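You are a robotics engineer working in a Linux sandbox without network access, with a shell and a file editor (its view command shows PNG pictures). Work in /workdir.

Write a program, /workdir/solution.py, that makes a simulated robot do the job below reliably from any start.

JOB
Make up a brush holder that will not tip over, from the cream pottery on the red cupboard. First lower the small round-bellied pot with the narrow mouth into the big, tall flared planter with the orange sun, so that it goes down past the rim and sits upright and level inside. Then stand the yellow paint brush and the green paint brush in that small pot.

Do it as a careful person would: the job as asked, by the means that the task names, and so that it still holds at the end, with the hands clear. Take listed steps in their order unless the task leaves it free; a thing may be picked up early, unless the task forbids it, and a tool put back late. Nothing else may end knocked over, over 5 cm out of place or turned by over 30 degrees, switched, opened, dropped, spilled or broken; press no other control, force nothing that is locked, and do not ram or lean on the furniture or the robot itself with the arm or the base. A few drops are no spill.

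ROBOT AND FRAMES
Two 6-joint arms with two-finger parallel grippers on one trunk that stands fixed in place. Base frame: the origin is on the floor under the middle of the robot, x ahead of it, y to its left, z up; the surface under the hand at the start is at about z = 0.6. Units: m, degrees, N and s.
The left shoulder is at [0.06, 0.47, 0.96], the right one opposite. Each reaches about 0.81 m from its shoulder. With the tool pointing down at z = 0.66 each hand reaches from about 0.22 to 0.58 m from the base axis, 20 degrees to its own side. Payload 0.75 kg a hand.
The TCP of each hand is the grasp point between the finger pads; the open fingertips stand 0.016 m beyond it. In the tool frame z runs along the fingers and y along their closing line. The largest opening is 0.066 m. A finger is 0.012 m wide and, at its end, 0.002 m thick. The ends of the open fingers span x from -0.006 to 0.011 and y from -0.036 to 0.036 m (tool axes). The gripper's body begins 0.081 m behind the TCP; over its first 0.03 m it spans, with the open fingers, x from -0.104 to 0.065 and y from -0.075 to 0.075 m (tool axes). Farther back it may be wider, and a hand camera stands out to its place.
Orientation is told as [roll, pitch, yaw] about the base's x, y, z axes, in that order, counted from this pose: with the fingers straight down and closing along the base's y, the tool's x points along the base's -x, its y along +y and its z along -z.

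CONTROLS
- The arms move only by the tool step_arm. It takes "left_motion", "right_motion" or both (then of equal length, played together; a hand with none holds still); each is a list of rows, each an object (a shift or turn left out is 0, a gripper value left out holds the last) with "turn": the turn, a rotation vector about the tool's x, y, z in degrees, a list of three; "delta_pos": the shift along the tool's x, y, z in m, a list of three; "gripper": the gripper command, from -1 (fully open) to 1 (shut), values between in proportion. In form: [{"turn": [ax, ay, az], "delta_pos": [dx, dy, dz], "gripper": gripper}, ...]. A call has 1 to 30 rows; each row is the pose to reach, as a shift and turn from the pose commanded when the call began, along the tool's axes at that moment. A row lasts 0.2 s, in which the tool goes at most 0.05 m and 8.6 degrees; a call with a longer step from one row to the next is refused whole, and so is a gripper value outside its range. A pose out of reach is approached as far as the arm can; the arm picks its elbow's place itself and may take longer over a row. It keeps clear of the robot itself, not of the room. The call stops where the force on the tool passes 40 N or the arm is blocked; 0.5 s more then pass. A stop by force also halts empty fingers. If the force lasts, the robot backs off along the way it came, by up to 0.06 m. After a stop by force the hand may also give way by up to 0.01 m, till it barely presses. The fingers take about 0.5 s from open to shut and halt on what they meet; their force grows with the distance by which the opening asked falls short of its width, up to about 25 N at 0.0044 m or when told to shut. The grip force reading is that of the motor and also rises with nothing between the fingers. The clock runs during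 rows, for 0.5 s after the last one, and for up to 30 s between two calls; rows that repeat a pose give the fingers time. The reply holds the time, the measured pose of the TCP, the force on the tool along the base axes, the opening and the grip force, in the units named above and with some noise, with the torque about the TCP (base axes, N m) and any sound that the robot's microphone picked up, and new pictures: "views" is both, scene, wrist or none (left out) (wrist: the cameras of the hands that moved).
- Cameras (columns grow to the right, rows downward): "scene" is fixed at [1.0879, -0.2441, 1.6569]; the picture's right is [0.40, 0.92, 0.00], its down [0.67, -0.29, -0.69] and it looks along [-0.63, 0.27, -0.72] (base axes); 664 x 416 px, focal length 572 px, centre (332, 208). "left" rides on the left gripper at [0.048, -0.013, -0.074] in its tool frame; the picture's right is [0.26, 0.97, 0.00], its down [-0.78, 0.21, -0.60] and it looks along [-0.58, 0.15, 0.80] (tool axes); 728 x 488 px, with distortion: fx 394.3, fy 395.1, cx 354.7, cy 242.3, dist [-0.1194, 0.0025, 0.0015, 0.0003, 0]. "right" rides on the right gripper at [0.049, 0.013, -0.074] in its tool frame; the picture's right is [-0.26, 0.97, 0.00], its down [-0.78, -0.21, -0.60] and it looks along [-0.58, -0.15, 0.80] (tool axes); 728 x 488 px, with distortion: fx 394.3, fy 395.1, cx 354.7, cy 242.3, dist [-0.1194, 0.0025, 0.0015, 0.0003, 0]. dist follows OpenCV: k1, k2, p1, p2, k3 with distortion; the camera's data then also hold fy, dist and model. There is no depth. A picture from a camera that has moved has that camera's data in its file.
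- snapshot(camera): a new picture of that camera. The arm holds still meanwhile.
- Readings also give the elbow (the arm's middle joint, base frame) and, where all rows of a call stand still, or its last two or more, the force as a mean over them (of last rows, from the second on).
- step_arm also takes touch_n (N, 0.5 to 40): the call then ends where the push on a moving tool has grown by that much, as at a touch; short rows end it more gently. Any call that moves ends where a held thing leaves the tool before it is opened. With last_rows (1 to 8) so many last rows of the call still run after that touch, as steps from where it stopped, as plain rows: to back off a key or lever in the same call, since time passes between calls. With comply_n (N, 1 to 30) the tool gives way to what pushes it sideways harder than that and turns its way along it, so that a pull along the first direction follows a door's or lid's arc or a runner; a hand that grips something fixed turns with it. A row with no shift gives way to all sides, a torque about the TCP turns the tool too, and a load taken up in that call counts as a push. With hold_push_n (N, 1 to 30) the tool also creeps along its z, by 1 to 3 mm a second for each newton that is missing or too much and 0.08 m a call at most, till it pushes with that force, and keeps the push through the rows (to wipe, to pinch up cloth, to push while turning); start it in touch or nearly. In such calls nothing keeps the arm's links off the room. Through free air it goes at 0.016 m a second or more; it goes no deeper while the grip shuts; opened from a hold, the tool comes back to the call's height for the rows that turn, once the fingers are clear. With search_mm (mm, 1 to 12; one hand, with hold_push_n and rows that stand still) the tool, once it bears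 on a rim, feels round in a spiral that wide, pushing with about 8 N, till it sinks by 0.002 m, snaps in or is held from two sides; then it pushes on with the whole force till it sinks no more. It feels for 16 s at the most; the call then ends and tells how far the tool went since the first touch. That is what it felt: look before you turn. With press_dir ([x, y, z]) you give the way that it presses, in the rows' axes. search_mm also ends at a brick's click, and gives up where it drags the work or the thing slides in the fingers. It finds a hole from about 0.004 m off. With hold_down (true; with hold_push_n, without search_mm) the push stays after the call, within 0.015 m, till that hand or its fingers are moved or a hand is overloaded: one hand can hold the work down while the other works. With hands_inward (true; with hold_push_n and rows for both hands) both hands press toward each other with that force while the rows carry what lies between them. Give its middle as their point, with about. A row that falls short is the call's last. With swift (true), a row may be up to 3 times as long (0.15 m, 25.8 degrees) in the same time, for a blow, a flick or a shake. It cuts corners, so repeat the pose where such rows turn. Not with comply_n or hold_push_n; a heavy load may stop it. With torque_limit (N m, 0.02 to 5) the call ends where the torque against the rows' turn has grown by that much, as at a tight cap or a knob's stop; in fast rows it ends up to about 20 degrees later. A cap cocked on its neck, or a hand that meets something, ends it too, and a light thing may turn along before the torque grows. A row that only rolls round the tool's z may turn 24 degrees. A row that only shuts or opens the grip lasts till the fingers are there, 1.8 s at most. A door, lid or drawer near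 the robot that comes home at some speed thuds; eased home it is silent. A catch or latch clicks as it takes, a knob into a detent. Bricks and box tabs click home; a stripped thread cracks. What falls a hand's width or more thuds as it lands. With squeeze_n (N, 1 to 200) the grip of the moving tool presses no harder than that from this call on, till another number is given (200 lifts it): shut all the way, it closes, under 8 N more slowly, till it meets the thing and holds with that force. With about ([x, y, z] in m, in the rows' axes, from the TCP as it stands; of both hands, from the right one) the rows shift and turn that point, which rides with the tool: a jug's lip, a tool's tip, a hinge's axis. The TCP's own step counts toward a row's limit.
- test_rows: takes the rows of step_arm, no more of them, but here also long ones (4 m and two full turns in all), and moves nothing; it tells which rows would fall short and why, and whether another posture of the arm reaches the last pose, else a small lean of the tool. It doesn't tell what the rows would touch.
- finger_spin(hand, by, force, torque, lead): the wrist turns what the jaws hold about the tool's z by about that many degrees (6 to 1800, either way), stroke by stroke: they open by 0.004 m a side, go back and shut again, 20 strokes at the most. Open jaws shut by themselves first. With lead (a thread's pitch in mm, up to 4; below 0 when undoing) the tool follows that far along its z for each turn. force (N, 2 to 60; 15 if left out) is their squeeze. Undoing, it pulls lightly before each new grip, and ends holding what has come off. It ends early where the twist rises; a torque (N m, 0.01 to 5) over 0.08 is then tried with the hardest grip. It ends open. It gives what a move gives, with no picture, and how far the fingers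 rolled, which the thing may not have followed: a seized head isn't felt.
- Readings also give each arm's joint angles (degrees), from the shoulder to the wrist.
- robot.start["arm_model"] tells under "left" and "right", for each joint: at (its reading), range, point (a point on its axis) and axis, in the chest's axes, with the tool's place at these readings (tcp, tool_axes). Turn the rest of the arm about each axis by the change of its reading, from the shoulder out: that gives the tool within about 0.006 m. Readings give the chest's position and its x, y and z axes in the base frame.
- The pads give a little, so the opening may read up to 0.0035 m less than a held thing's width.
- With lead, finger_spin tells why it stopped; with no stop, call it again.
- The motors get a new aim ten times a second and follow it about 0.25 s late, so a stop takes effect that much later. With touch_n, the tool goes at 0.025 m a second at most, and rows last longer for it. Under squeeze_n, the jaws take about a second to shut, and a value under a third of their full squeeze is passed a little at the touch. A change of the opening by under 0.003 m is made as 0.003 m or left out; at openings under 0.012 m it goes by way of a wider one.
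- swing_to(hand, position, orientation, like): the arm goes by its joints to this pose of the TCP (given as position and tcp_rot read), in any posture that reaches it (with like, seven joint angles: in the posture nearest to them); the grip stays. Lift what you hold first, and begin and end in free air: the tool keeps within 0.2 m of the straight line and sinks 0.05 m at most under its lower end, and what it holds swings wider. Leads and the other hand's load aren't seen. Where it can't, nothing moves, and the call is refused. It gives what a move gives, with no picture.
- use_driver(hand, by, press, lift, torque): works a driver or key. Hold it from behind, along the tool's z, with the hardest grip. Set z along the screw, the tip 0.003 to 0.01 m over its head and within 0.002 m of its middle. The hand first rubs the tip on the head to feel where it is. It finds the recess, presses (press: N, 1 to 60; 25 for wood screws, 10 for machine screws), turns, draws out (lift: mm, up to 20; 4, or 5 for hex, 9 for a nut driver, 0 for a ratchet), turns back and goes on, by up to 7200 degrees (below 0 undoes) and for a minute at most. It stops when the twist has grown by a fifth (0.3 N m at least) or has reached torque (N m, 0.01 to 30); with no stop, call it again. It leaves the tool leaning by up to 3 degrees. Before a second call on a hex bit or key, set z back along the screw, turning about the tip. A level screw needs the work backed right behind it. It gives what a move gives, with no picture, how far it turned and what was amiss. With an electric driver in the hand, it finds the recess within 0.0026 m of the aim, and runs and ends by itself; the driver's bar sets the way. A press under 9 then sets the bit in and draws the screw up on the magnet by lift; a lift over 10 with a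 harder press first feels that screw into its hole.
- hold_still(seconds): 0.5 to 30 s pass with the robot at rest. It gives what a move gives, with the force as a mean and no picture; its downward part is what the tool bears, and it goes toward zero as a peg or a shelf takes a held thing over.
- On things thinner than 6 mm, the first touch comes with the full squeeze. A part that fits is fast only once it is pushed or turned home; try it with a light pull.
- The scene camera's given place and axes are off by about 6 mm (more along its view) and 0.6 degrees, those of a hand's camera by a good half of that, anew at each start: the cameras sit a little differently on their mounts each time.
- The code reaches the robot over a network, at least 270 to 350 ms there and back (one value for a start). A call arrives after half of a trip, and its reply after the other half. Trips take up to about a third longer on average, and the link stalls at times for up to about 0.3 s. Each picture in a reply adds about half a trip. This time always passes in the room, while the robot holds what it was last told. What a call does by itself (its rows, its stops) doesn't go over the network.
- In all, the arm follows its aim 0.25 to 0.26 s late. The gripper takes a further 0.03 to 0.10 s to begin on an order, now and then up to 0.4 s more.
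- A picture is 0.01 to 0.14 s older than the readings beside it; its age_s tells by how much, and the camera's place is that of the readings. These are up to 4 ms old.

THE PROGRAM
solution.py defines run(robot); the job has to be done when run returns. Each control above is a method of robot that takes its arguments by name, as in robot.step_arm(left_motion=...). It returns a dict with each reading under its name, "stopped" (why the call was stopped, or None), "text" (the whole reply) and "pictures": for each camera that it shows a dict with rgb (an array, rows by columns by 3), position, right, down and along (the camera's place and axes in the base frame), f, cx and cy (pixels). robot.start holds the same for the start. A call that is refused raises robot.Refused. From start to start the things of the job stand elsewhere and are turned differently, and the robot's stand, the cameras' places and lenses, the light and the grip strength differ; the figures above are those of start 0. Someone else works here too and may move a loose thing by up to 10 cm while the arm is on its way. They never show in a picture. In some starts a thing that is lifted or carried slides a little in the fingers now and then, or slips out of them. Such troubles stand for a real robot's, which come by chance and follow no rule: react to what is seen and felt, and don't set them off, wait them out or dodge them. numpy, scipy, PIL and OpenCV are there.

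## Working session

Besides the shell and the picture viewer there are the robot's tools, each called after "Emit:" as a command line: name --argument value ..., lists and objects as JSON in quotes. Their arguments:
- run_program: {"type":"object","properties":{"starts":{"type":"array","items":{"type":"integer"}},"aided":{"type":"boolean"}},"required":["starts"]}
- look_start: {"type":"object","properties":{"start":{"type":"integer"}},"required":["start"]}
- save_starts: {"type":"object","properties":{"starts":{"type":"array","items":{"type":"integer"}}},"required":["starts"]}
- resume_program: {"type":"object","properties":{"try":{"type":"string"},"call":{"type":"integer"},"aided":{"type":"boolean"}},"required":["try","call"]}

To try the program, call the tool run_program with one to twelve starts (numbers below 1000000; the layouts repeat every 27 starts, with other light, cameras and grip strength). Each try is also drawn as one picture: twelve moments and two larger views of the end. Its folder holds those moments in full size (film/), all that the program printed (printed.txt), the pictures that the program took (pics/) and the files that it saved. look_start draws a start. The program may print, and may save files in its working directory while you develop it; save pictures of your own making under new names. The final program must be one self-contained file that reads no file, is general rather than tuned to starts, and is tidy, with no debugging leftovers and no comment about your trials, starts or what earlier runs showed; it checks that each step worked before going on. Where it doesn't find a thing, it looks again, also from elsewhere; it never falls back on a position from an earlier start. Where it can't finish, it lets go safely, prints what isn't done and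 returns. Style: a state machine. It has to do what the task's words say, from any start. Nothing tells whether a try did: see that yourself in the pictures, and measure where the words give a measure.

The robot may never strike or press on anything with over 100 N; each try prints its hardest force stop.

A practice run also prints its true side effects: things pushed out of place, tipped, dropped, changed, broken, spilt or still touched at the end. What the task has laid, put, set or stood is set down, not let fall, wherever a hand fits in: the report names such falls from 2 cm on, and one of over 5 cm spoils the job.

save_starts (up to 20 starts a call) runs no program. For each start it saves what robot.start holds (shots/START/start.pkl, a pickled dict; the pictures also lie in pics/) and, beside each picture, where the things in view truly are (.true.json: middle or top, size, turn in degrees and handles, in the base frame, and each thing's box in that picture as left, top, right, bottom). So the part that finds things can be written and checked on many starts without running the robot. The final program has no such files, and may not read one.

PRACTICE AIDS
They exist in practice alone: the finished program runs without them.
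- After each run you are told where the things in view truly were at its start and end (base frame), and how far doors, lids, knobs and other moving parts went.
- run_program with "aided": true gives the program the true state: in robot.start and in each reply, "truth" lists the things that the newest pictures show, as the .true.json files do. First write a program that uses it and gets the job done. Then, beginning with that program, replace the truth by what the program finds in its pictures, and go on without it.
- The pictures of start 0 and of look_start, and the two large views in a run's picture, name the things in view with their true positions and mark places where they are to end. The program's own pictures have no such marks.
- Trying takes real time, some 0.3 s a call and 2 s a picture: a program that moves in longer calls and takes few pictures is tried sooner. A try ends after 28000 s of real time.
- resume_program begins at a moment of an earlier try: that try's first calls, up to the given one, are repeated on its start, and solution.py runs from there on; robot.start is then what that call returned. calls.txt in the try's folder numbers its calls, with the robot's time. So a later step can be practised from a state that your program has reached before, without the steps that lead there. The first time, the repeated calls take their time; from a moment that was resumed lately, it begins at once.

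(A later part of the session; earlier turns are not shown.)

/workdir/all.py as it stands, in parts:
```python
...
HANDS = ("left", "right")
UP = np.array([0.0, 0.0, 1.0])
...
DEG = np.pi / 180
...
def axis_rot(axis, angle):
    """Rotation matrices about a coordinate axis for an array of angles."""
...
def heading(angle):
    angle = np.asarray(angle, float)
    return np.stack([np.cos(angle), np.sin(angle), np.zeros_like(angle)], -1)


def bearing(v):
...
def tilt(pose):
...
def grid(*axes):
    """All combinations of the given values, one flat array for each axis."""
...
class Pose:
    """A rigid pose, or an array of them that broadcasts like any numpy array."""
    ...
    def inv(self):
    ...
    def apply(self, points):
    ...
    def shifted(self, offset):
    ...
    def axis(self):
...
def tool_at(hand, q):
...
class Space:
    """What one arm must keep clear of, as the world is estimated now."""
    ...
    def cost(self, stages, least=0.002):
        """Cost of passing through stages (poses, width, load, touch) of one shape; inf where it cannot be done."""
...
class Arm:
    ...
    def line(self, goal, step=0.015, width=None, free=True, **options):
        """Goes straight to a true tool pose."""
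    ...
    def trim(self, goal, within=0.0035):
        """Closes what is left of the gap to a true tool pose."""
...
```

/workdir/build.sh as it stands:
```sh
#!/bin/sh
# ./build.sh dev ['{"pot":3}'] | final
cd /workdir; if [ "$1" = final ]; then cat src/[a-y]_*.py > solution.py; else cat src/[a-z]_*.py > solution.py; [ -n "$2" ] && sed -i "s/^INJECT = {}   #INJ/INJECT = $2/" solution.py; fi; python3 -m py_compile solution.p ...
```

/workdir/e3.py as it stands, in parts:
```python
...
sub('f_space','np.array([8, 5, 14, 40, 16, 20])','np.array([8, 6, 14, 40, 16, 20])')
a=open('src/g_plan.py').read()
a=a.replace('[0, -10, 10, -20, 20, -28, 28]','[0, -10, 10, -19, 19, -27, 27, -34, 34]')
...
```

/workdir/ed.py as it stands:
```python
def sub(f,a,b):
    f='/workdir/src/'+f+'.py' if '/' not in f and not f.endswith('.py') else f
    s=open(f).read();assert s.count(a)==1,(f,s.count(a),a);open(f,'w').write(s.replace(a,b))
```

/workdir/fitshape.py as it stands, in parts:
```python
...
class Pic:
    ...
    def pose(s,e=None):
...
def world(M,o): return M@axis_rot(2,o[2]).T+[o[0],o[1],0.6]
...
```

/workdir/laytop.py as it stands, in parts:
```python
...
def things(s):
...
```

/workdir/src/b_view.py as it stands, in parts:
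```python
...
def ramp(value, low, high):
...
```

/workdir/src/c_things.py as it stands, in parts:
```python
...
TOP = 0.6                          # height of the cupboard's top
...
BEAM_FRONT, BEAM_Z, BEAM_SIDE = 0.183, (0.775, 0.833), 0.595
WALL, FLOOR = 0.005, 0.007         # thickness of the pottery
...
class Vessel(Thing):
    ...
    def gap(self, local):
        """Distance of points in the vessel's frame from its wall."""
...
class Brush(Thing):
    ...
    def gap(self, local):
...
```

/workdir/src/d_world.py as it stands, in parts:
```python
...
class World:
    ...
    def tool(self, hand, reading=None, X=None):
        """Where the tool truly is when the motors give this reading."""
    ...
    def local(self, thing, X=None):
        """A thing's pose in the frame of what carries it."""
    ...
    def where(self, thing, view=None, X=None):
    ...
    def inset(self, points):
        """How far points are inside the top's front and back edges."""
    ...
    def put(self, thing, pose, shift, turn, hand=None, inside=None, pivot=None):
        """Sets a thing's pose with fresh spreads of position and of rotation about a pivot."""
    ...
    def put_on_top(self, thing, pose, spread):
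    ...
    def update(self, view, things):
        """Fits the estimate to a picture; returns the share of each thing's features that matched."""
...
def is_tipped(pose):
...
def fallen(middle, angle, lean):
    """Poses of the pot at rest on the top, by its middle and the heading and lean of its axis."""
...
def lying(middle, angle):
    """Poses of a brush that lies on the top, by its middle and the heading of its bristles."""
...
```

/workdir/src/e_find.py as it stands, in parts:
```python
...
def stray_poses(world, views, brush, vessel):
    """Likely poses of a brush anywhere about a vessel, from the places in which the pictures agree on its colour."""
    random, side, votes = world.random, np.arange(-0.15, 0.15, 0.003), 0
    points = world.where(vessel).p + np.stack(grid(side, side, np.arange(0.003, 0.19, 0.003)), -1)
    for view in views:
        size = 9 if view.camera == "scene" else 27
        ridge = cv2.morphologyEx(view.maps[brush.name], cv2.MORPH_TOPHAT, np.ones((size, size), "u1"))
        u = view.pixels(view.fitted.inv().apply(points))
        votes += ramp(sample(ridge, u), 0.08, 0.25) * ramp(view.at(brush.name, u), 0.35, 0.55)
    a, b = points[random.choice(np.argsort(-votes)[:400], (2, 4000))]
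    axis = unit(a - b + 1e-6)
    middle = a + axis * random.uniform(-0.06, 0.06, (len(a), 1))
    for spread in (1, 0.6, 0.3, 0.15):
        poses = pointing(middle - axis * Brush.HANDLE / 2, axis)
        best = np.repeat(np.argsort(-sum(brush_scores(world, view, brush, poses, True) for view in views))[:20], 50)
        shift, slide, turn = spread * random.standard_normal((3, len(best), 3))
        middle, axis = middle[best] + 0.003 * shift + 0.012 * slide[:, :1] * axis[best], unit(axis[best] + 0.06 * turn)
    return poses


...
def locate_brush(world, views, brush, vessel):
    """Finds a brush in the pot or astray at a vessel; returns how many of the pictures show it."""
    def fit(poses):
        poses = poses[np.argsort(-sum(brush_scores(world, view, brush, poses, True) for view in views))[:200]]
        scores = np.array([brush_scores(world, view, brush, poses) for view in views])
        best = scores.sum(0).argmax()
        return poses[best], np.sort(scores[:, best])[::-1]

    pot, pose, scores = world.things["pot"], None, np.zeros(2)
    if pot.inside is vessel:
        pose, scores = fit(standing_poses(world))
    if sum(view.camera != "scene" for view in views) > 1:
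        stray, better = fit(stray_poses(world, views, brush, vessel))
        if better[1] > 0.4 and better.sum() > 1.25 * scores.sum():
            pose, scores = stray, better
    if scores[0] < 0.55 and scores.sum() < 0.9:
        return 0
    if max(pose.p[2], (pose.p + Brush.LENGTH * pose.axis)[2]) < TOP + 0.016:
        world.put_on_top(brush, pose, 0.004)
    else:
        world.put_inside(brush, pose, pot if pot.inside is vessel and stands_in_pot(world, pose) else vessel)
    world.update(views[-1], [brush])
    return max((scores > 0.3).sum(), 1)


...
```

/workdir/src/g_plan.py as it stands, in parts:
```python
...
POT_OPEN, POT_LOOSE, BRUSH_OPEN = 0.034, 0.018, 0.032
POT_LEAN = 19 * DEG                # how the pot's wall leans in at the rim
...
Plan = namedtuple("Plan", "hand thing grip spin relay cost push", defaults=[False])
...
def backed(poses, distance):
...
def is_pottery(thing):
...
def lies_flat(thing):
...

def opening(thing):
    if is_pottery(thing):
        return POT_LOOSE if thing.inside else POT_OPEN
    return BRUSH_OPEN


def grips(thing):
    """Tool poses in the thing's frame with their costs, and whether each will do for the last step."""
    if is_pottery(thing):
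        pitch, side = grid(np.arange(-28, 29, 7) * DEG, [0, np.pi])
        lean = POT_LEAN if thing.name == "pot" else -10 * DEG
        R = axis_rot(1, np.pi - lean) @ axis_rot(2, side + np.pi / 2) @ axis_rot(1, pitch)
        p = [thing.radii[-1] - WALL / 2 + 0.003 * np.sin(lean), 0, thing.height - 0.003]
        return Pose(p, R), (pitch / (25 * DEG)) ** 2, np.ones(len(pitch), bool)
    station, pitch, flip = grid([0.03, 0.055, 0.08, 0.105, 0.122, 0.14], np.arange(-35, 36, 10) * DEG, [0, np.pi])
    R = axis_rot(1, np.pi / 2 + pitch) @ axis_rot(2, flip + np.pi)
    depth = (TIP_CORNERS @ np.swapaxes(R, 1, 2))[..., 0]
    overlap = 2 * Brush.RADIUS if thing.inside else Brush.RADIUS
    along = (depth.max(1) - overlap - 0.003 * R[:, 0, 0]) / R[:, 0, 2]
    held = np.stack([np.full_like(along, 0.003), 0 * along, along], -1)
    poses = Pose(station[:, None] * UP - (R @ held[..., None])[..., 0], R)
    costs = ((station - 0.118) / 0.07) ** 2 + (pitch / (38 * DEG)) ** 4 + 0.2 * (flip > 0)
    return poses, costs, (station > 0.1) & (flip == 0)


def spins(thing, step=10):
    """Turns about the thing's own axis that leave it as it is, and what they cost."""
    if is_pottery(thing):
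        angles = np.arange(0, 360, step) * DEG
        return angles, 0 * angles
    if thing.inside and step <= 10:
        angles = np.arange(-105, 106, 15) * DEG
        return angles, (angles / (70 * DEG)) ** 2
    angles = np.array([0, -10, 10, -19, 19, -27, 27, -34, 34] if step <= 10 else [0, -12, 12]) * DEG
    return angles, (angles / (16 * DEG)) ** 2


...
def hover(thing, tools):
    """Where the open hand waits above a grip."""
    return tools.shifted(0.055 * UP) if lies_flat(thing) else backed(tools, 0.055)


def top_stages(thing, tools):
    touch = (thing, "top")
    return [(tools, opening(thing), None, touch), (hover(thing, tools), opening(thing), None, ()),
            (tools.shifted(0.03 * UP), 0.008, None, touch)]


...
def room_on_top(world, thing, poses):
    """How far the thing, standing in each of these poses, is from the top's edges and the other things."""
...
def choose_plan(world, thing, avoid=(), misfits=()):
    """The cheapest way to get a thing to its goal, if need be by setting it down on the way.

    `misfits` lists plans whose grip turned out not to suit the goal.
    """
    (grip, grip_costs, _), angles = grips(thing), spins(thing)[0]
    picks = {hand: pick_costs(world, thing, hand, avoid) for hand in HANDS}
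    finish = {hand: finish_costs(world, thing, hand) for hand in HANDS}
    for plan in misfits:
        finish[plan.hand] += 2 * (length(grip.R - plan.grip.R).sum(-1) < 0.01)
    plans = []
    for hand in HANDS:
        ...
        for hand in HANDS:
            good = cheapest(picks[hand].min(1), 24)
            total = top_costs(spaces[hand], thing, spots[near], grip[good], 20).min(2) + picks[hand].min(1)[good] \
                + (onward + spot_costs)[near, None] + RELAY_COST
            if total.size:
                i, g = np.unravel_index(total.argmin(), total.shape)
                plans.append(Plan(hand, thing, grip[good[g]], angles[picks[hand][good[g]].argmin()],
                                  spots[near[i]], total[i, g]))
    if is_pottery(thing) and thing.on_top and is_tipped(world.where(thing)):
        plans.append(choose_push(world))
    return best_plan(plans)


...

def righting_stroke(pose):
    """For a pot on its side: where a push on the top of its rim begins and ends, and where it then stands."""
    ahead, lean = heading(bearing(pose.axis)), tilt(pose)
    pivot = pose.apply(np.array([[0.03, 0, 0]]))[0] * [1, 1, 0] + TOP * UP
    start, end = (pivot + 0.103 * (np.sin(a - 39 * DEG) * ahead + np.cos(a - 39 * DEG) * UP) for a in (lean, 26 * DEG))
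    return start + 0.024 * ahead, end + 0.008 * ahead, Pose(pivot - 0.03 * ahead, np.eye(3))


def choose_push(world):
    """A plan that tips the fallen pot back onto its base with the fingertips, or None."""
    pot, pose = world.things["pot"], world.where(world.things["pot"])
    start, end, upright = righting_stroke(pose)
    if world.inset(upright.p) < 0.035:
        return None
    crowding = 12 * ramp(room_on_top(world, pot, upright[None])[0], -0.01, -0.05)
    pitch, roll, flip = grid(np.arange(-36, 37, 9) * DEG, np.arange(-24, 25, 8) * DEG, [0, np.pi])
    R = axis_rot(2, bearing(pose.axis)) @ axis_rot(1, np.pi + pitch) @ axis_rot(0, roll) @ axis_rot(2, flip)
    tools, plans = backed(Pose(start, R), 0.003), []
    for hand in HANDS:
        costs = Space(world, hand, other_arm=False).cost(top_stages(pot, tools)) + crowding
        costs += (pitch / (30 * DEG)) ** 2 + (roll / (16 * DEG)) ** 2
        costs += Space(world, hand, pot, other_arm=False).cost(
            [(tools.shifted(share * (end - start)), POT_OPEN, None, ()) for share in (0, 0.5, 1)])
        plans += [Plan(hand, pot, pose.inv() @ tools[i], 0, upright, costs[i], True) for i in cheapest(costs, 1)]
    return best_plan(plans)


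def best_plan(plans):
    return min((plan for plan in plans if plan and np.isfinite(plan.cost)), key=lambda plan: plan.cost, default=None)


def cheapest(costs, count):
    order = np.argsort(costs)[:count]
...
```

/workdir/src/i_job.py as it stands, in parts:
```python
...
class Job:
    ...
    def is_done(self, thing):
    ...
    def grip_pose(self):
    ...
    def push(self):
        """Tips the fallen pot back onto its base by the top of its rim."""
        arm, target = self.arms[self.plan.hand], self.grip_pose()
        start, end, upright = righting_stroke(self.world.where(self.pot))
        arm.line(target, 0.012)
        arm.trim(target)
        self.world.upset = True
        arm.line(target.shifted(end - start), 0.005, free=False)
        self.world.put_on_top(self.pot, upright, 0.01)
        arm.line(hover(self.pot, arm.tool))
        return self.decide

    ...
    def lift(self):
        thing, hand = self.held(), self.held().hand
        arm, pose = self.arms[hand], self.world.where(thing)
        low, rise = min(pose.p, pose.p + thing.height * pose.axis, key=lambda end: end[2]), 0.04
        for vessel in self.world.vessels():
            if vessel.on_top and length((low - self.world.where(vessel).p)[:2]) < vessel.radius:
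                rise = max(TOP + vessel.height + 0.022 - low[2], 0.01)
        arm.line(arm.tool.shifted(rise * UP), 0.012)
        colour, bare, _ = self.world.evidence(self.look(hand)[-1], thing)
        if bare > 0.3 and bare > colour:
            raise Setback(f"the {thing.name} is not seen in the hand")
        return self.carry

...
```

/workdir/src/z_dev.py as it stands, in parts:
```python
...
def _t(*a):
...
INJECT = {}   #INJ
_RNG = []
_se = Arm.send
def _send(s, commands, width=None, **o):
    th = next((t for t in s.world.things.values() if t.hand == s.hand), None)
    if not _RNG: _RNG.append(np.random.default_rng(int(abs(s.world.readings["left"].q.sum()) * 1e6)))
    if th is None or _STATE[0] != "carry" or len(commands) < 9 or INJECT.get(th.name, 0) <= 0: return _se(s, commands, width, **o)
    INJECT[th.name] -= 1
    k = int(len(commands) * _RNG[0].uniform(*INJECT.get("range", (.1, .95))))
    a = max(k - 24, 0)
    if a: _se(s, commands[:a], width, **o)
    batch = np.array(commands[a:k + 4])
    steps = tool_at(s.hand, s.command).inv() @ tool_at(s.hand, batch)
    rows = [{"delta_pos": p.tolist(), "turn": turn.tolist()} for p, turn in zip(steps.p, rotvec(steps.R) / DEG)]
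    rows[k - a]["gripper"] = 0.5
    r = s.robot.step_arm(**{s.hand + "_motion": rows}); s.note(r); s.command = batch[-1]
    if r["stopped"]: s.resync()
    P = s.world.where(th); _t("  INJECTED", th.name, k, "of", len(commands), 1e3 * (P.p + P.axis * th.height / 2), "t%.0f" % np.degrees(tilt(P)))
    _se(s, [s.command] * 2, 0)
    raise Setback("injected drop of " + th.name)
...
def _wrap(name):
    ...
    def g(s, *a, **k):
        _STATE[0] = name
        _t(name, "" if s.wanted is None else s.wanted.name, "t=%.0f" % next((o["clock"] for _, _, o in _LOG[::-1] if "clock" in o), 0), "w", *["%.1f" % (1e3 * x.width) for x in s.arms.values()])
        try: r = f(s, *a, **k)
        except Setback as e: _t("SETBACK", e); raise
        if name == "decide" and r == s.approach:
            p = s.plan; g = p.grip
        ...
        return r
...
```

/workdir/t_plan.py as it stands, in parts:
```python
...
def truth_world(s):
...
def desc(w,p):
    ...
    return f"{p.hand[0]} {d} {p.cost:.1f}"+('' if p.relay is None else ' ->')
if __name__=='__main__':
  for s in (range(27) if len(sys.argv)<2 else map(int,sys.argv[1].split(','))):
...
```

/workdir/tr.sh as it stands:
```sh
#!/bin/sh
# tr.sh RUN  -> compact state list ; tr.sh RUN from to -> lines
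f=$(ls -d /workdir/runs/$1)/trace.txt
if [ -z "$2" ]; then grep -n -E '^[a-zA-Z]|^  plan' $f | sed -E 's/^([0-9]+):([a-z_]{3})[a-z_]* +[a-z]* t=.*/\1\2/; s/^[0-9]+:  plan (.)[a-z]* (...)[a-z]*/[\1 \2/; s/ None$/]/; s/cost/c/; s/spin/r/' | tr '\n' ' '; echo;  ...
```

View /workdir/runs/014_start34/film.png

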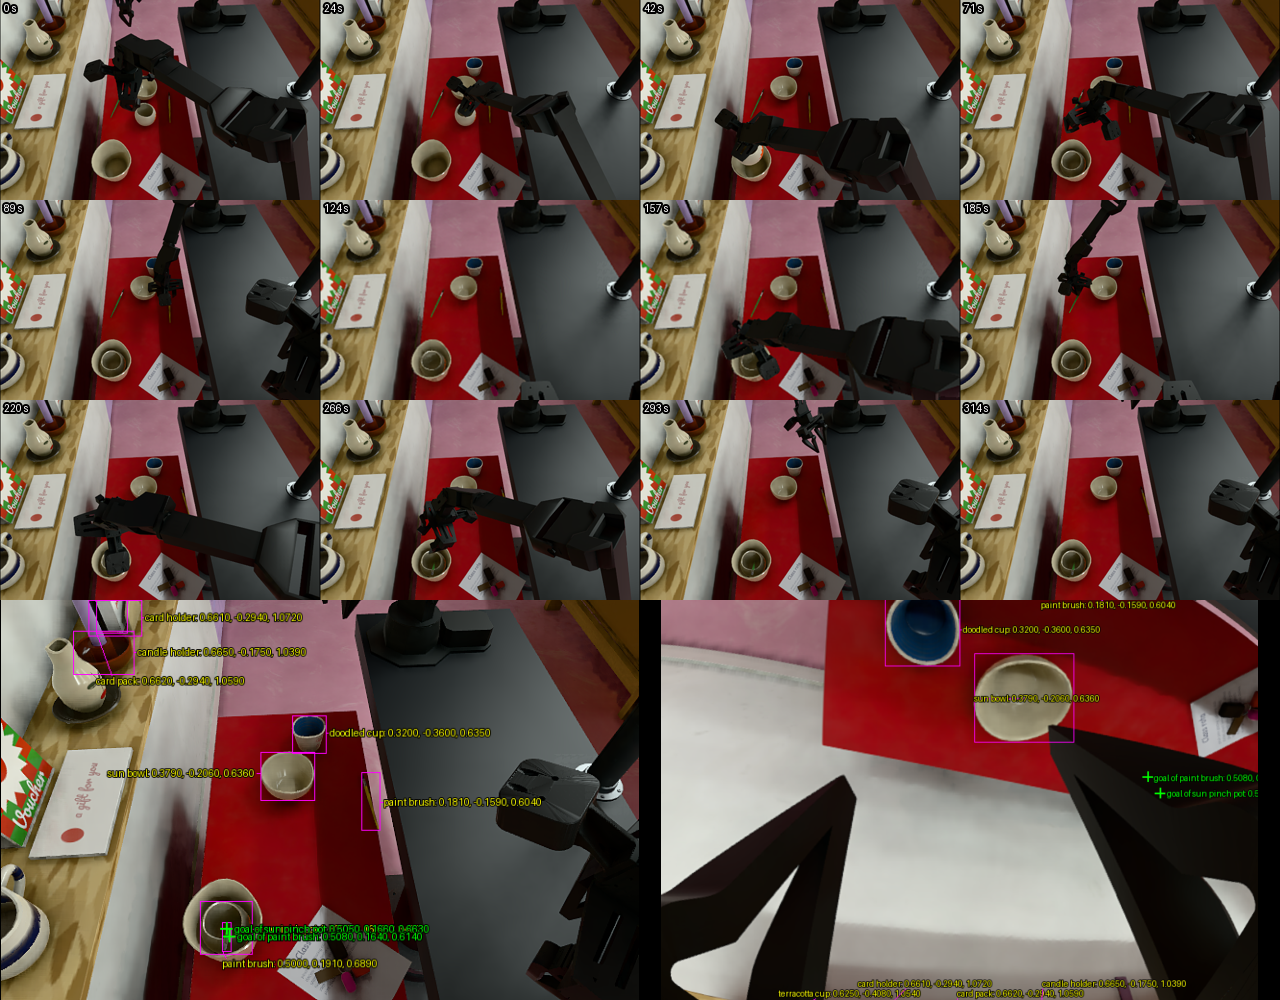

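```bash
cd /workdir && ./tr.sh 014_start34 64 82 200; ./tr.sh 014_start34 92 114 200;  ./tr.sh 014_start32 64 72 200; ./tr.sh 014_start32 85 112 200
```

```text
decide yellow t=82 w 65.9 65.9
 plan right yellow s105 p-5 spin-10 cost3.4 [300. -115. 604.]
approach yellow t=82 w 65.9 65.9
 c33 r err [-0.5 0.6 0.3] 0.2deg q [56 47 9 10 42 -38] F [1.7 0.7 3.9] w32.1 
 v22 s pot@[508,163,606]t4 pla[506,159,600] yel[262,-123,604]t90y-94 gre[510,-167,604]t90y-109 pot48/48 pla51/53 yel14/18 gre18/18
 v23 r pot@[507,162,606]t4 pla[505,158,600] yel[260,-126,604]t90y-95 gre[508,-168,604]t90y-110 yel18/18
 TRUE br[261,-123,604]t0y-94 br[513,-164,604]t0y-109 pla[505,166,656]t0y-55 pot[508,164,648]t0y-97
 c35 r err [-0.3 -0.6 -2. ] 0.4deg q [56 47 10 10 42 -37] F [9.1 11.3 -9. ] w32.1 
grasp yellow t=91 w 65.9 32.1
 c36 r err [-0.9 0.6 -0.2] 0.2deg q [56 53 8 10 37 -38] F [-6.2 -10.4 10.3] w32.1 
 c37 r err [0. 1.2 0.8] 0.2deg q [56 55 6 10 36 -38] F [-8.1 -11.8 13.2] w31.6 
 v24 r pot@[507,162,606]t4 pla[505,158,600] yel[195,-197,604]t90y-95 gre[508,-168,604]t90y-110 yel7/8
 TRUE br[197,-160,604]t0y-94 br[513,-164,604]t0y-109 pla[505,166,656]t0y-55 pot[508,164,648]t0y-97
SETBACK the yellow is not between the fingers
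recover yellow t=96 w 65.9 31.3
 c39 r err [-2.4 -2.3 -4.6] 0.5deg q [55 47 8 9 43 -37] F [6.3 11.9 -12.1] w32.1 
 v25 s pot@[507,162,606]t5 pla[505,158,600] yel[194,-197,604]t90y-94 gre[508,-168,604]t90y-109 pot48/48 pla51/53 yel12/18 gre18/18
 v26 r pot@[507,162,606]t5 pla[505,158,600] yel[194,-197,604]t90y-94 gre[508,-168,604]t90y-110 yel7/8
 TRUE br[197,-160,604]t0y-94 br[513,-164,604]t0y-109 pla[505,166,656]t0y-55 pot[508,164,648]t0y-97
 v30 l pot@[507,163,606]t5 pla[505,158,600] yel[197,-162,604]t90y-94 gre[508,-168,604]t90y-110 pot47/48 pla77/94 yel3/18 gre18/18
 TRUE br[197,-160,604]t0y-94 br[513,-164,604]t0y-109 pla[505,166,656]t0y-55 pot[508,164,648]t0y-97
decide yellow t=114 w 65.9 32.1
 plan right yellow s80 p-15f spin-34 cost10.7 [280. -27.9 604. ]
approach yellow t=114 w 65.9 32.1
 c46 l err [-1.2 -0.2 2.2] 0.2deg q [2 -30 24 -2 89 -2] F [12.4 -0.8 6.1] w65.9 
 c47 r err [2.5 1.8 0.9] 0.6deg q [54 54 2 21 66 130] F [-6.9 -10.8 8. ] w32.1 
 v31 s pot@[507,163,606]t5 pla[505,158,600] yel[197,-161,604]t90y-94 gre[508,-168,604]t90y-110 pot48/48 pla51/53 yel17/18 gre18/18
 v32 r pot@[507,163,606]t5 pla[505,158,600] yel[197,-161,604]t90y-94 gre[508,-168,604]t90y-110 yel10/11
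 TRUE br[197,-160,604]t0y-94 br[513,-164,604]t0y-109 pla[505,166,656]t0y-55 pot[508,164,648]t0y-97
grasp yellow t=131 w 65.9 32.1
 c49 r err [-0.4 -0.3 -0.3] 0.2deg q [55 60 -1 22 63 129] F [-6.1 -11.7 9.6] w32.1 
 c50 r err [0.8 0.6 1.7] 0.2deg q [55 63 -3 22 63 128] F [-7.5 -13.9 15.7] w31.6 
 v33 r pot@[507,163,606]t5 pla[505,158,600] yel[197,-162,604]t90y-94 gre[508,-168,604]t90y-110 yel14/14
 TRUE br[197,-160,604]t0y-94 br[513,-164,604]t0y-109 pla[505,166,656]t0y-55 pot[508,164,648]t0y-97
 c52 r err [1.3 0.1 3.1] 0.3deg q [54 64 -4 22 63 128] F [-11.6 -15.3 18.9] w11.9 
SETBACK the fingers missed the yellow
recover yellow t=140 w 65.9 0.0
 c55 r err [-0.4 -3.3 -2.2] 0.6deg q [53 57 -3 21 70 129] F [6.9 11.7 -13.6] w18.1 
 v34 s pot@[507,163,606]t5 pla[505,158,600] yel[182,-159,604]t90y-86 gre[508,-168,604]t90y-110 pot48/48 pla51/53 yel18/18 gre18/18
 v35 r pot@[507,163,606]t5 pla[505,158,600] yel[182,-159,604]t90y-86 gre[508,-168,604]t90y-110 yel10/11
 TRUE br[181,-159,604]t0y-84 br[513,-164,604]t0y-109 pla[505,166,656]t0y-55 pot[508,164,648]t0y-97
decide yellow t=146 w 65.9 18.1
 TRUE br[265,-209,604]t0y-98 br[503,-306,604]t0y99 pla[468,5,656]t0y-167 pot[465,9,648]t0y122
 c33 r err [2. -0.8 -0.2] 0.2deg q [32 37 46 83 18 -127] F [3.3 2.1 3.8] w31.9 
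grasp yellow t=76 w 66.1 31.9
 c34 r err [-1.1 1.4 0.5] 0.5deg q [33 46 42 102 18 -147] F [-6.1 -3.5 9.8] w31.9 
 c35 r err [-1.7 1.4 1.6] 0.1deg q [33 49 41 106 18 -150] F [-5.1 -4.6 14.6] w31.5 
 v22 r pot@[457,6,608]t3 pla[458,0,600] yel? gre[496,-311,603]t90y99 pla1/28
 TRUE br[204,-287,604]t0y-97 br[503,-306,604]t0y99 pla[468,5,656]t0y-167 pot[465,9,648]t0y122
SETBACK the yellow is not between the fingers
recover yellow t=81 w 66.1 31.5
 v28 r pot@[458,8,608]t3 pla[459,1,600] yel[200,-293,604]t90y-97 gre[496,-310,603]t90y99 pot48/48 pla52/134 gre0/18
 TRUE br[204,-287,604]t0y-97 br[503,-306,604]t0y99 pla[468,5,656]t0y-167 pot[465,9,648]t0y122
decide yellow t=96 w 66.1 66.1
 plan right yellow s30 p-15 spin-27 cost9.3 [475. -615. 604.]
approach yellow t=96 w 66.1 66.1
 c43 r legs2 err [1.7 0.2 1.6] 0.8deg q [48 47 19 20 53 -53] F [0.7 1.3 4.2] w31.9 
 v29 s pot@[458,8,608]t3 pla[459,1,600] yel[200,-293,604]t90y-97 gre[496,-310,603]t90y99 pot48/48 pla31/66 yel0/18 gre18/18
 v30 r pot@[458,8,608]t3 pla[459,1,600] yel[199,-292,604]t90y-97 gre[496,-310,603]t90y99 yel13/13
 TRUE br[204,-287,604]t0y-97 br[503,-306,604]t0y99 pla[468,5,656]t0y-167 pot[465,9,648]t0y122
grasp yellow t=107 w 66.1 31.9
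 c45 r err [1.5 -0.2 1.9] 0.8deg q [48 53 16 21 48 -54] F [-5.9 -6.6 9.6] w31.9 
 c46 r err [-0.9 1.3 -0. ] 0.5deg q [48 54 16 22 48 -55] F [-4.6 -8. 10.1] w31.9 
 c47 r err [0.2 -0.5 3. ] 0.6deg q [48 55 15 21 48 -55] F [-4. -7. 20.6] w30.8 
 v31 r pot@[458,8,608]t3 pla[459,1,600] yel[199,-292,604]t90y-97 gre[496,-310,603]t90y99 yel11/11
 TRUE br[204,-287,604]t0y-97 br[503,-306,604]t0y99 pla[468,5,656]t0y-167 pot[465,9,648]t0y122
 c49 r err [1. 0.8 3.9] 0.4deg q [48 56 15 22 48 -56] F [-8. -13.2 24. ] w10.3 
lift yellow t=118 w 66.1 6.8
 c51 r err [-0.7 -2.8 -1.8] 0.5deg q [48 50 18 20 50 -54] F [8. 7.7 -14.9] w6.8 
 v32 s pot@[458,8,608]t3 pla[459,1,600] yel*[200,-295,643]t90y-96 gre[496,-310,603]t90y99 pot48/48 pla31/66 yel0/18 gre18/18
 v33 r pot@[458,8,608]t3 pla[459,1,600] yel*[200,-294,643]t89y-96 gre[496,-310,603]t90y99 yel10/10
 TRUE br[204,-290,644]t26y-96 br[503,-306,604]t0y99 pla[468,5,656]t0y-167 pot[465,9,648]t0y122
carry yellow t=121 w 66.1 6.8
 INJECTED yellow 38 of 46 [483.2 -469.6 638.2] t86
 c55 r legs3 err [10.4 52.5 0.6] 3.8deg q [-18 54 1 30 43 50] F [-4. 1.9 -7.2] w0.0 
SETBACK injected drop of yellow
recover yellow t=135 w 66.1 0.0
 c57 r err [-0.9 0.7 -0.8] 0.6deg q [-19 45 5 29 48 52] F [15.3 -5.1 -11.1] w33.8 
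 v34 s pot@[458,8,608]t3 pla[459,1,600] yel[483,-433,604]t90y92 gre[496,-310,603]t90y99 pot48/48 pla30/66 yel18/18 gre18/18
```

```bash
cd /workdir && ./tr.sh 014_start27 26 74 190 | grep -v -E '^ v[0-9]+ s' ; grep -h -B3 -A4 "held thing left" runs/01[0-4]_*/trace.txt | grep -E "^SETBACK|^(lift|carry|lower)" | cut -c1-60 | paste - - | head -20
```

```text
lift pot t=33 w 5.3 66.1
 c14 l err [-3.5 3.1 -10.8] 1.1deg q [-47 56 -20 20 42 39] F [14.5 -17.8 -15.3] w4.6 
 v10 l pot*[448,95,625]t4 pla[347,186,600] yel[275,-7,604]t90y-36 gre[535,219,604]t90y-57 pot61/144
 TRUE br[277,-13,604]t0y-36 br[540,215,604]t0y-57 pla[351,182,657]t0y-136 pot[450,90,667]t6y-55
carry pot t=36 w 4.6 66.1
 c17 l legs3 err [46.9 -72.6 16.3] 19.7deg q [-48 29 6 17 42 6] F [0.9 0.5 3.4] w0.0 
SETBACK the left arm stopped in row 14 (left hand): the held thing left the tool; the commanded pose is now the measured one
recover pot t=43 w 0.0 66.1
 v12 l pot[471,104,625]t68y-53 pla[347,186,600] yel[275,-7,604]t90y-36 gre[535,219,604]t90y-57 pot41/88 pla7/7 yel3/3 gre8/8
 TRUE br[277,-13,604]t0y-36 br[540,215,604]t0y-57 pla[351,182,657]t0y-136 pot[498,70,641]t69y23
decide pot t=46 w 33.8 66.1
examine pot t=46 w 33.8 66.1
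 c20 l err [-0. -1.5 0.5] 0.9deg q [-57 52 -22 40 57 98] F [-11.1 19.1 4.3] w66.1 
 v14 l pot[471,103,625]t68y-53 pla[348,186,600] yel[275,-7,604]t90y-36 gre[535,218,604]t90y-57 pot62/93 pla25/70 yel3/3 gre18/18
 TRUE br[277,-13,604]t0y-36 br[540,215,604]t0y-57 pla[351,182,657]t0y-136 pot[498,70,641]t69y23
 c22 l err [-1.4 -0.4 -0.4] 0.5deg q [-42 41 -28 13 68 111] F [-1.7 0.8 -9. ] w66.1 
 v16 l pot[471,103,625]t68y-53 pla[347,185,600] yel[275,-7,604]t90y-36 gre[534,218,604]t90y-57 pot54/66 pla54/128 yel17/18 gre9/9
 TRUE br[277,-13,604]t0y-36 br[540,215,604]t0y-57 pla[351,182,657]t0y-136 pot[498,70,641]t69y23
 v18 l pot[471,103,625]t68y-53 pla[347,185,600] yel[275,-7,604]t90y-36 gre[535,218,604]t90y-57 pot54/65 pla53/128 yel17/18 gre9/9
 TRUE br[277,-13,604]t0y-36 br[540,215,604]t0y-57 pla[351,182,657]t0y-136 pot[498,70,641]t69y23
decide pot t=58 w 66.1 66.1
 plan left pot g-8 spin0 cost3.9 [459.4 117.7 600. ]
approach pot t=58 w 66.1 66.1
 c26 l err [0.4 -0.8 2. ] 0.2deg q [-38 55 -22 -26 35 -135] F [2.2 -2.3 5. ] w33.8 
 v20 l pot[472,103,627]t69y-53 pla[347,185,600] yel[275,-8,604]t90y-36 gre[535,218,604]t90y-57 pot79/138 pla21/24 yel6/18 gre0/18
 TRUE br[277,-13,604]t0y-36 br[540,215,604]t0y-57 pla[351,182,657]t0y-136 pot[498,70,641]t69y23
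push pot t=70 w 33.8 66.1
 c28 l err [-0.3 1.8 0.5] 0.3deg q [-39 66 -35 -23 36 -139] F [-21. 16.7 7.9] w33.8 
 c29 l err [5.7 -2. 4.5] 0.9deg q [-36 50 -4 -39 23 -118] F [11.7 -9.9 -8.3] w33.8 
 c30 l err [-2.7 -0.7 -1.9] 1.0deg q [-35 41 4 -37 26 -120] F [13.6 -10.1 -10.7] w33.8 
decide pot t=81 w 33.8 66.1
examine pot t=81 w 33.8 66.1
 c31 l err [6.3 -3.5 4.5] 1.0deg q [-35 44 -7 -23 38 -107] F [-15.5 11.9 4.1] w66.1 
 v22 l pot[456,121,600] pla[347,185,600] yel[275,-8,604]t90y-36 gre[534,218,604]t90y-57 pot158/160 pla32/103 yel17/18 gre15/18
 TRUE br[277,-13,604]t0y-36 br[540,215,604]t0y-57 pla[351,182,657]t0y-136 pot[460,118,641]t0y4
 c33 l err [2. -1.7 3. ] 0.4deg q [-45 36 -14 -4 52 -116] F [7.6 -7.9 -6.7] w66.1 
 v24 l pot[455,121,600] pla[347,185,600] yel[275,-8,604]t90y-36 gre[534,218,604]t90y-57 pot124/125 pla79/129 yel17/18 gre18/18
 TRUE br[277,-13,604]t0y-36 br[540,215,604]t0y-57 pla[351,182,657]t0y-136 pot[460,118,641]t0y4
 v26 l pot[455,121,600] pla[347,185,600] yel[275,-8,604]t90y-36 gre[534,218,604]t90y-57 pot123/125 pla76/129 yel17/18 gre18/18
 TRUE br[277,-13,604]t0y-36 br[540,215,604]t0y-57 pla[351,182,657]t0y-136 pot[460,118,641]t0y4
lift pot t=88 w 5.5 34.3	SETBACK the left arm stopped in row 6 (left hand): the held 
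lift yellow t=209 w 7.0 17.9	SETBACK the left arm stopped in row 6 (left hand): the held 
carry yellow t=236 w 7.0 17.9	SETBACK the left arm stopped in row 12 (left hand): the held
carry pot t=38 w 4.4 66.0	SETBACK the left arm stopped in row 4 (left hand): the held 
carry pot t=38 w 66.0 5.1	SETBACK the right arm stopped in row 6 (right hand): the hel
lift pot t=58 w 66.1 7.2	SETBACK the right arm stopped in row 7 (right hand): the hel
carry pot t=36 w 4.6 66.1	SETBACK the left arm stopped in row 14 (left hand): the held
carry green t=335 w 66.1 6.8	SETBACK the right arm stopped in row 13 (right hand): the he
```

```bash
cd /workdir && cat > e4.py <<'EOF'
from ed import sub
sub('g_plan','''        pitch, side = grid(np.arange(-28, 29, 7) * DEG, [0, np.pi])
        lean = POT_LEAN if thing.name == "pot" else -10 * DEG
        R = axis_rot(1, np.pi - lean) @ axis_rot(2, side + np.pi / 2) @ axis_rot(1, pitch)
        p = [thing.radii[-1] - WALL / 2 + 0.003 * np.sin(lean), 0, thing.height - 0.003]
        return Pose(p, R), (pitch / (25 * DEG)) ** 2, np.ones(len(pitch), bool)
''','''        widest = 49 if lies_tipped(thing) else 28
        pitch, side = grid(np.arange(-widest, widest + 1, 7) * DEG, [0, np.pi])
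        lean = POT_LEAN if thing.name == "pot" else -10 * DEG
        R = axis_rot(1, np.pi - lean) @ axis_rot(2, side + np.pi / 2) @ axis_rot(1, pitch)
        depth = 0.003 - 0.007 * ramp(np.abs(pitch), 28 * DEG, 49 * DEG)      # a slanted finger would ride on the rim
        p = np.c_[thing.radii[-1] - WALL / 2 + depth * np.sin(lean), 0 * depth, thing.height - depth]
        return Pose(p, R), (pitch / (25 * DEG)) ** 2, np.abs(pitch) < 30 * DEG
''')
sub('g_plan','''def opening(thing):''','''def lies_tipped(thing):
    return is_pottery(thing) and thing.on_top and is_tipped(thing.pose)


def opening(thing):''')
sub('g_plan','''    if is_pottery(thing) and thing.on_top and is_tipped(world.where(thing)):''','''    if lies_tipped(thing):''')
sub('g_plan','''    return tools.shifted(0.055 * UP) if lies_flat(thing) else backed(tools, 0.055)
''','''    return tools.shifted(way_up(tools)) if lies_flat(thing) else backed(tools, 0.055)


def way_up(tools):
    """The shift that takes the hand off the top: straight up or, close to the beam, out from under it."""
    return 0.055 * UP + ramp(tools.p[..., :1], BEAM_FRONT + 0.08, BEAM_FRONT + 0.04) * [0.04, 0, -0.027]
''')
sub('g_plan','''(tools.shifted(0.03 * UP), 0.008, None, touch)]''','''(tools.shifted(0.55 * way_up(tools)), 0.008, None, touch)]''')
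sub('g_plan','''    return angles, (angles / (16 * DEG)) ** 2
''','''    return angles, (angles / (16 * DEG)) ** 2 + (angles / (28 * DEG)) ** 10
''')
sub('i_job','''        low, rise = min(pose.p, pose.p + thing.height * pose.axis, key=lambda end: end[2]), 0.04
''','''        low, rise = min(pose.p, pose.p + thing.height * pose.axis, key=lambda end: end[2]), 0.75 * way_up(arm.tool)
''')
sub('i_job','''                rise = max(TOP + vessel.height + 0.022 - low[2], 0.01)
        arm.line(arm.tool.shifted(rise * UP), 0.012)
''','''                rise = max(TOP + vessel.height + 0.022 - low[2], 0.01) * UP
        arm.line(arm.tool.shifted(rise), 0.012)
''')
sub('e_find','''    world.update(views[-1], [brush])
''','''    for view in views:
        world.update(view, [brush])
''')
EOF
python3 e4.py; cat > t_beam.py <<'EOF'
from t_plan import *
w=truth_world(7);w.put(w.things['pot'],Pose(w.where(w.things['planter']).p+FLOOR*UP,np.eye(3)),[0]*3,[0]*3,None,w.things['planter'])
print(w.back)
b=w.things['yellow']
for x in (.17,.18,.195,.21,.23):
    o=[]
    for y,a in((-.3,-98),(-.16,-94),(-.03,-90),(-.16,-70),(-.16,90)):
        w.put_on_top(b,lying(np.array([x,y,.6]),np.radians(a)),.002);o.append(desc(w,choose_plan(w,b)))
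    print(x,' | '.join(o),flush=True)
EOF
cat > t_tipplan.py <<'EOF'
from t_plan import *
import lib
def tipped_world(seed):
    rng=np.random.default_rng(seed);s=seed%27;w=truth_world(s);pot,pl=w.things['pot'],w.things['planter']
    a0=bearing(w.where(pot).p-w.where(pl).p)
    for k in range(500):
        a=a0+rng.normal()*.7;m=w.where(pl).p+rng.uniform(.11,.2)*heading(a);P=fallen(m,rng.uniform(0,6.28),70*DEG)
        pts=P.apply(pot.rings.reshape(-1,3))
        if pl.gap(w.where(pl).inv().apply(pts)).min()>.001 and room_on_top(w,pot,P[None])[0]>-.02 and w.inset(m)>.04:break
    w.put_on_top(pot,P,.002);return w,s,m,P
if __name__=='__main__':
  for seed in range(*map(int,sys.argv[1].split(':'))):
    w,s,m,P=tipped_world(seed);pot=w.things['pot']
    push=choose_push(w);cp=lib.__dict__['choose_push'];lib.__dict__['choose_push']=lambda w:None
    p=choose_plan(w,pot);lib.__dict__['choose_push']=cp
    print(seed,np.round(1e3*m[:2]),'y%.0f'%np.degrees(bearing(P.axis)),'| grasp',desc(w,p),'| push','NONE' if push is None else '%s %.1f lean%.0f'%(push.hand[0],push.cost,np.degrees(np.arcsin(-(P@push.grip).axis@heading(bearing(P.axis))))),flush=True)
EOF
export OMP_NUM_THREADS=1 OPENBLAS_NUM_THREADS=1; python3 t_beam.py > o1.txt 2>&1 & python3 t_tipplan.py 0:54; wait; cat o1.txt
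```

```text
0 [454.  96.] y15 | grasp NONE | push l 1.1 lean-9
1 [441. 155.] y52 | grasp l g-42 9.1 -> | push l 0.0 lean-0
2 [422. 140.] y-67 | grasp NONE | push l 8.8 lean-0
3 [ 388. -143.] y156 | grasp r g-35 7.5 -> | push r 0.6 lean-0
4 [390.  51.] y-9 | grasp NONE | push l 0.1 lean-9
5 [304. -79.] y-175 | grasp NONE | push r 0.2 lean-9
6 [441. 139.] y119 | grasp l g-49 10.3 -> | push l 0.0 lean-0
7 [411.   0.] y-81 | grasp r g-21 6.5 -> | push r 0.6 lean18
8 [358.  87.] y115 | grasp l g21 5.9 | push l 0.0 lean-0
9 [ 368. -171.] y-143 | grasp r g21 4.7 | push r 10.1 lean-0
10 [339. 152.] y-62 | grasp l g49 9.5 -> | push l 3.6 lean9
11 [490. 133.] y-144 | grasp l g-42 10.6 -> | push l 0.4 lean-0
12 [511.  10.] y68 | grasp l g49 12.1 -> | push l 3.8 lean16
13 [366. 230.] y-19 | grasp l g35 8.1 -> | push NONE
14 [525. 189.] y-107 | grasp NONE | push NONE
15 [342. 115.] y-154 | grasp l g-42 8.3 -> | push NONE
16 [375.  57.] y34 | grasp l g49 10.9 -> | push l 0.0 lean-0
17 [467. 245.] y-159 | grasp l g-21 5.2 | push NONE
18 [440. 105.] y101 | grasp l g42 9.1 -> | push l 7.8 lean-0
19 [432.  24.] y99 | grasp l g49 11.2 -> | push l 0.5 lean18
20 [419. -96.] y44 | grasp NONE | push r 0.4 lean-9
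21 [ 447. -268.] y-105 | grasp r g21 5.0 | push r 0.0 lean-0
22 [283. 122.] y32 | grasp l g49 12.5 -> | push NONE
23 [ 441. -194.] y46 | grasp NONE | push r 0.0 lean-0
24 [372. 204.] y-155 | grasp l g35 7.4 -> | push l 0.0 lean-0
25 [ 501. -177.] y78 | grasp NONE | push NONE
26 [277. 108.] y24 | grasp NONE | push NONE
27 [489. 196.] y44 | grasp NONE | push l 3.6 lean-9
28 [243. 169.] y-84 | grasp l g-35 7.4 -> | push l 2.3 lean-0
29 [381.  94.] y-173 | grasp l g-42 8.3 -> | push l 0.0 lean-0
30 [ 386. -215.] y-48 | grasp r g-21 3.5 | push r 0.0 lean-0
31 [403.  95.] y-118 | grasp r g21 7.1 -> | push NONE
32 [ 485. -152.] y136 | grasp r g-35 9.4 -> | push r 0.1 lean-9
33 [495. 171.] y-33 | grasp NONE | push l 0.1 lean-9
34 [407.   5.] y87 | grasp l g-21 4.8 | push l 0.6 lean18
35 [414.  21.] y-24 | grasp NONE | push l 0.9 lean-18
36 [ 347. -148.] y-38 | grasp r g21 4.4 | push r 0.3 lean-9
37 [530. 190.] y25 | grasp NONE | push l 0.2 lean-9
38 [427. 255.] y-101 | grasp l g-49 11.5 -> | push NONE
39 [493.  42.] y49 | grasp NONE | push l 1.0 lean-0
40 [251. 170.] y-21 | grasp l g28 6.7 -> | push l 1.7 lean36
41 [394.  34.] y45 | grasp l g42 9.3 -> | push l 0.0 lean-0
42 [430. -11.] y-51 | grasp r g-35 8.4 -> | push r 0.4 lean9
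43 [434. 115.] y7 | grasp NONE | push NONE
44 [487. 270.] y146 | grasp NONE | push NONE
45 [427. 117.] y-85 | grasp NONE | push l 0.0 lean-0
46 [395.  92.] y98 | grasp NONE | push NONE
47 [377. -86.] y167 | grasp NONE | push r 0.0 lean-0
48 [ 381. -231.] y-175 | grasp r g-42 8.3 -> | push r 0.1 lean-9
49 [468. 153.] y141 | grasp l g-42 10.7 -> | push l 0.7 lean-0
50 [ 426. -207.] y-163 | grasp r g35 8.5 -> | push r 0.0 lean-0
51 [333. 228.] y92 | grasp NONE | push l 3.5 lean-18
52 [ 386. -148.] y-173 | grasp r g-42 9.0 -> | push r 0.0 lean-0
53 [475.  70.] y119 | grasp l g49 11.0 -> | push l 12.3 lean18
(array([1., 0., 0.]), np.float64(0.578))
0.17 r s104 p-15 r-19 6.0 -> | r s104 p-15 r-19 6.1 -> | r s104 p-5 r-19f 6.3 -> | r s140 p5 r-19 5.3 -> | r s104 p-5 r19f 6.3 ->
0.18 r s104 p-15 r-19 5.4 -> | r s121 p-15 r-19 5.2 -> | r s121 p-5 r-19 5.2 -> | r s121 p-5 r-19 5.0 -> | r s121 p-5 r19 5.2 ->
0.195 r s79 p-25 r-10f 4.8 -> | r s104 p-5 r-19f 4.9 -> | r s104 p-5 r-19f 4.9 -> | r s122 p5 r-10 4.2 -> | r s104 p-5 r19f 4.9 ->
0.21 r s79 p-15 r-10f 4.0 -> | r s104 p-5 r-10f 3.5 -> | r s121 p-5 r-10 3.5 -> | r s104 p-5 r-10f 3.5 -> | r s122 p5 r10 3.7 ->
0.23 r s79 p-15 r-10f 3.9 -> | r s104 p-5 r-10 3.6 -> | r s104 p-5 r-10f 3.4 -> | r s104 p-5 r-10f 3.4 -> | r s104 p-5 r10f 3.6 ->
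```

```bash
cd /workdir && cat > e4.py <<'EOF'
from ed import sub
s=open('src/g_plan.py').read()
a=s.index('def righting_stroke');b=s.index('def best_plan')
s=s[:a]+'''def righting_stroke(pose):
    """For a pot on its side: the way of a push on the top of its rim, and where the pot then stands.

    The fingers rise faster than the rim, so that their friction lifts it instead of holding it down.
    """
    ahead = heading(bearing(pose.axis))
    pivot = pose.apply(np.array([[0.03, 0, 0]]))[0] * [1, 1, 0] + TOP * UP
    angles = np.array([tilt(pose), 52 * DEG, 26 * DEG]) - 39 * DEG
    rim = 0.103 * np.c_[np.sin(angles), np.cos(angles)]
    way = pivot + (rim + [[0.026, -0.009], [0.008, 0.003], [0.006, 0.004]]) @ [ahead, UP]
    return way, Pose(pivot - 0.03 * ahead, np.eye(3))


def choose_push(world, handicap):
    """A plan that tips the fallen pot back onto its base with the fingertips, or None."""
    pot, pose = world.things["pot"], world.where(world.things["pot"])
    way, upright = righting_stroke(pose)
    room = room_on_top(world, pot, upright[None])[0]
    if world.inset(upright.p) < 0.035 or room < -0.028:
        return None
    pitch, roll, flip = grid(np.arange(-27, 37, 9) * DEG, np.arange(-24, 25, 8) * DEG, [0, np.pi])
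    R = axis_rot(2, bearing(pose.axis)) @ axis_rot(1, np.pi + pitch) @ axis_rot(0, roll) @ axis_rot(2, flip)
    tools, plans = Pose(way[0], R), []
    extra = ((pitch - 9 * DEG) / (24 * DEG)) ** 2 + (roll / (16 * DEG)) ** 2 + 10 * ramp(room, -0.008, -0.028) + handicap
    for hand in HANDS:
        costs = extra + Space(world, hand, other_arm=False).cost(top_stages(pot, tools))
        costs += Space(world, hand, pot, other_arm=False).cost([(Pose(p, R), POT_OPEN, None, ()) for p in way])
        plans += [Plan(hand, pot, pose.inv() @ tools[i], 0, upright, costs[i], True) for i in cheapest(costs, 1)]
    return best_plan(plans)


'''+s[b:]
open('src/g_plan.py','w').write(s)
sub('g_plan','choose_push(world))','choose_push(world, 3 * sum(plan.push for plan in misfits)))')
sub('g_plan','''`misfits` lists plans whose grip turned out not to suit the goal.''','''`misfits` lists the pushes that were made and the plans whose grip turned out not to suit the goal.''')
sub('i_job','''        start, end, upright = righting_stroke(self.world.where(self.pot))
        arm.line(target, 0.012)
        arm.trim(target)
        self.world.upset = True
        arm.line(target.shifted(end - start), 0.005, free=False)
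''','''        way, upright = righting_stroke(self.world.where(self.pot))
        self.misfits[self.pot].append(self.plan)
        arm.line(target, 0.012, POT_LOOSE)
        arm.trim(target)
        self.world.upset = True
        for point in way[1:]:
            arm.line(Pose(point, target.R), 0.005, free=False)
''')
sub('z_dev','''        if name == "decide" and r == s.approach:''','''        if name == "inspect" and INJECT.get("stop") and s.is_done(s.pot): return s.report
        if name == "decide" and r == s.approach and s.plan.push: _t("  plan", s.plan.hand, "pot push lean%.0f" % np.degrees(np.arcsin(-s.grip_pose().axis @ heading(bearing(s.world.where(s.pot).axis)))), "cost%.1f" % s.plan.cost)
        elif name == "decide" and r == s.approach:''')
sub('z_dev','''    a = max(k - 24, 0)
''','''    if "z" in INJECT:
        z = (tool_at(s.hand, np.array(commands)) @ s.world.local(th)).p[:, 2]
        if z.max() < INJECT["z"]: INJECT[th.name] += 1; return _se(s, commands, width, **o)
        k = min(int(np.argmax(z > INJECT["z"])) + int(_RNG[0].integers(0, INJECT.get("late", 3))), len(commands) - 2)
    a = max(k - 24, 0)
''')
EOF
python3 e4.py; sed -i 's/choose_push(w)/choose_push(w,0)/; s/lambda w:None/lambda w,h:None/' t_tipplan.py; python3 t_tipplan.py 0:6; ./build.sh dev '{"pot":2,"z":.695,"stop":1}'
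```

```text
0 [454.  96.] y15 | grasp NONE | push l 1.6 lean-0
1 [441. 155.] y52 | grasp l g-42 9.1 -> | push l 0.0 lean9
2 [422. 140.] y-67 | grasp NONE | push NONE
3 [ 388. -143.] y156 | grasp r g-35 7.5 -> | push r 0.8 lean9
4 [390.  51.] y-9 | grasp NONE | push l 0.6 lean-9
5 [304. -79.] y-175 | grasp NONE | push r 0.9 lean-9
2416 solution.py
```

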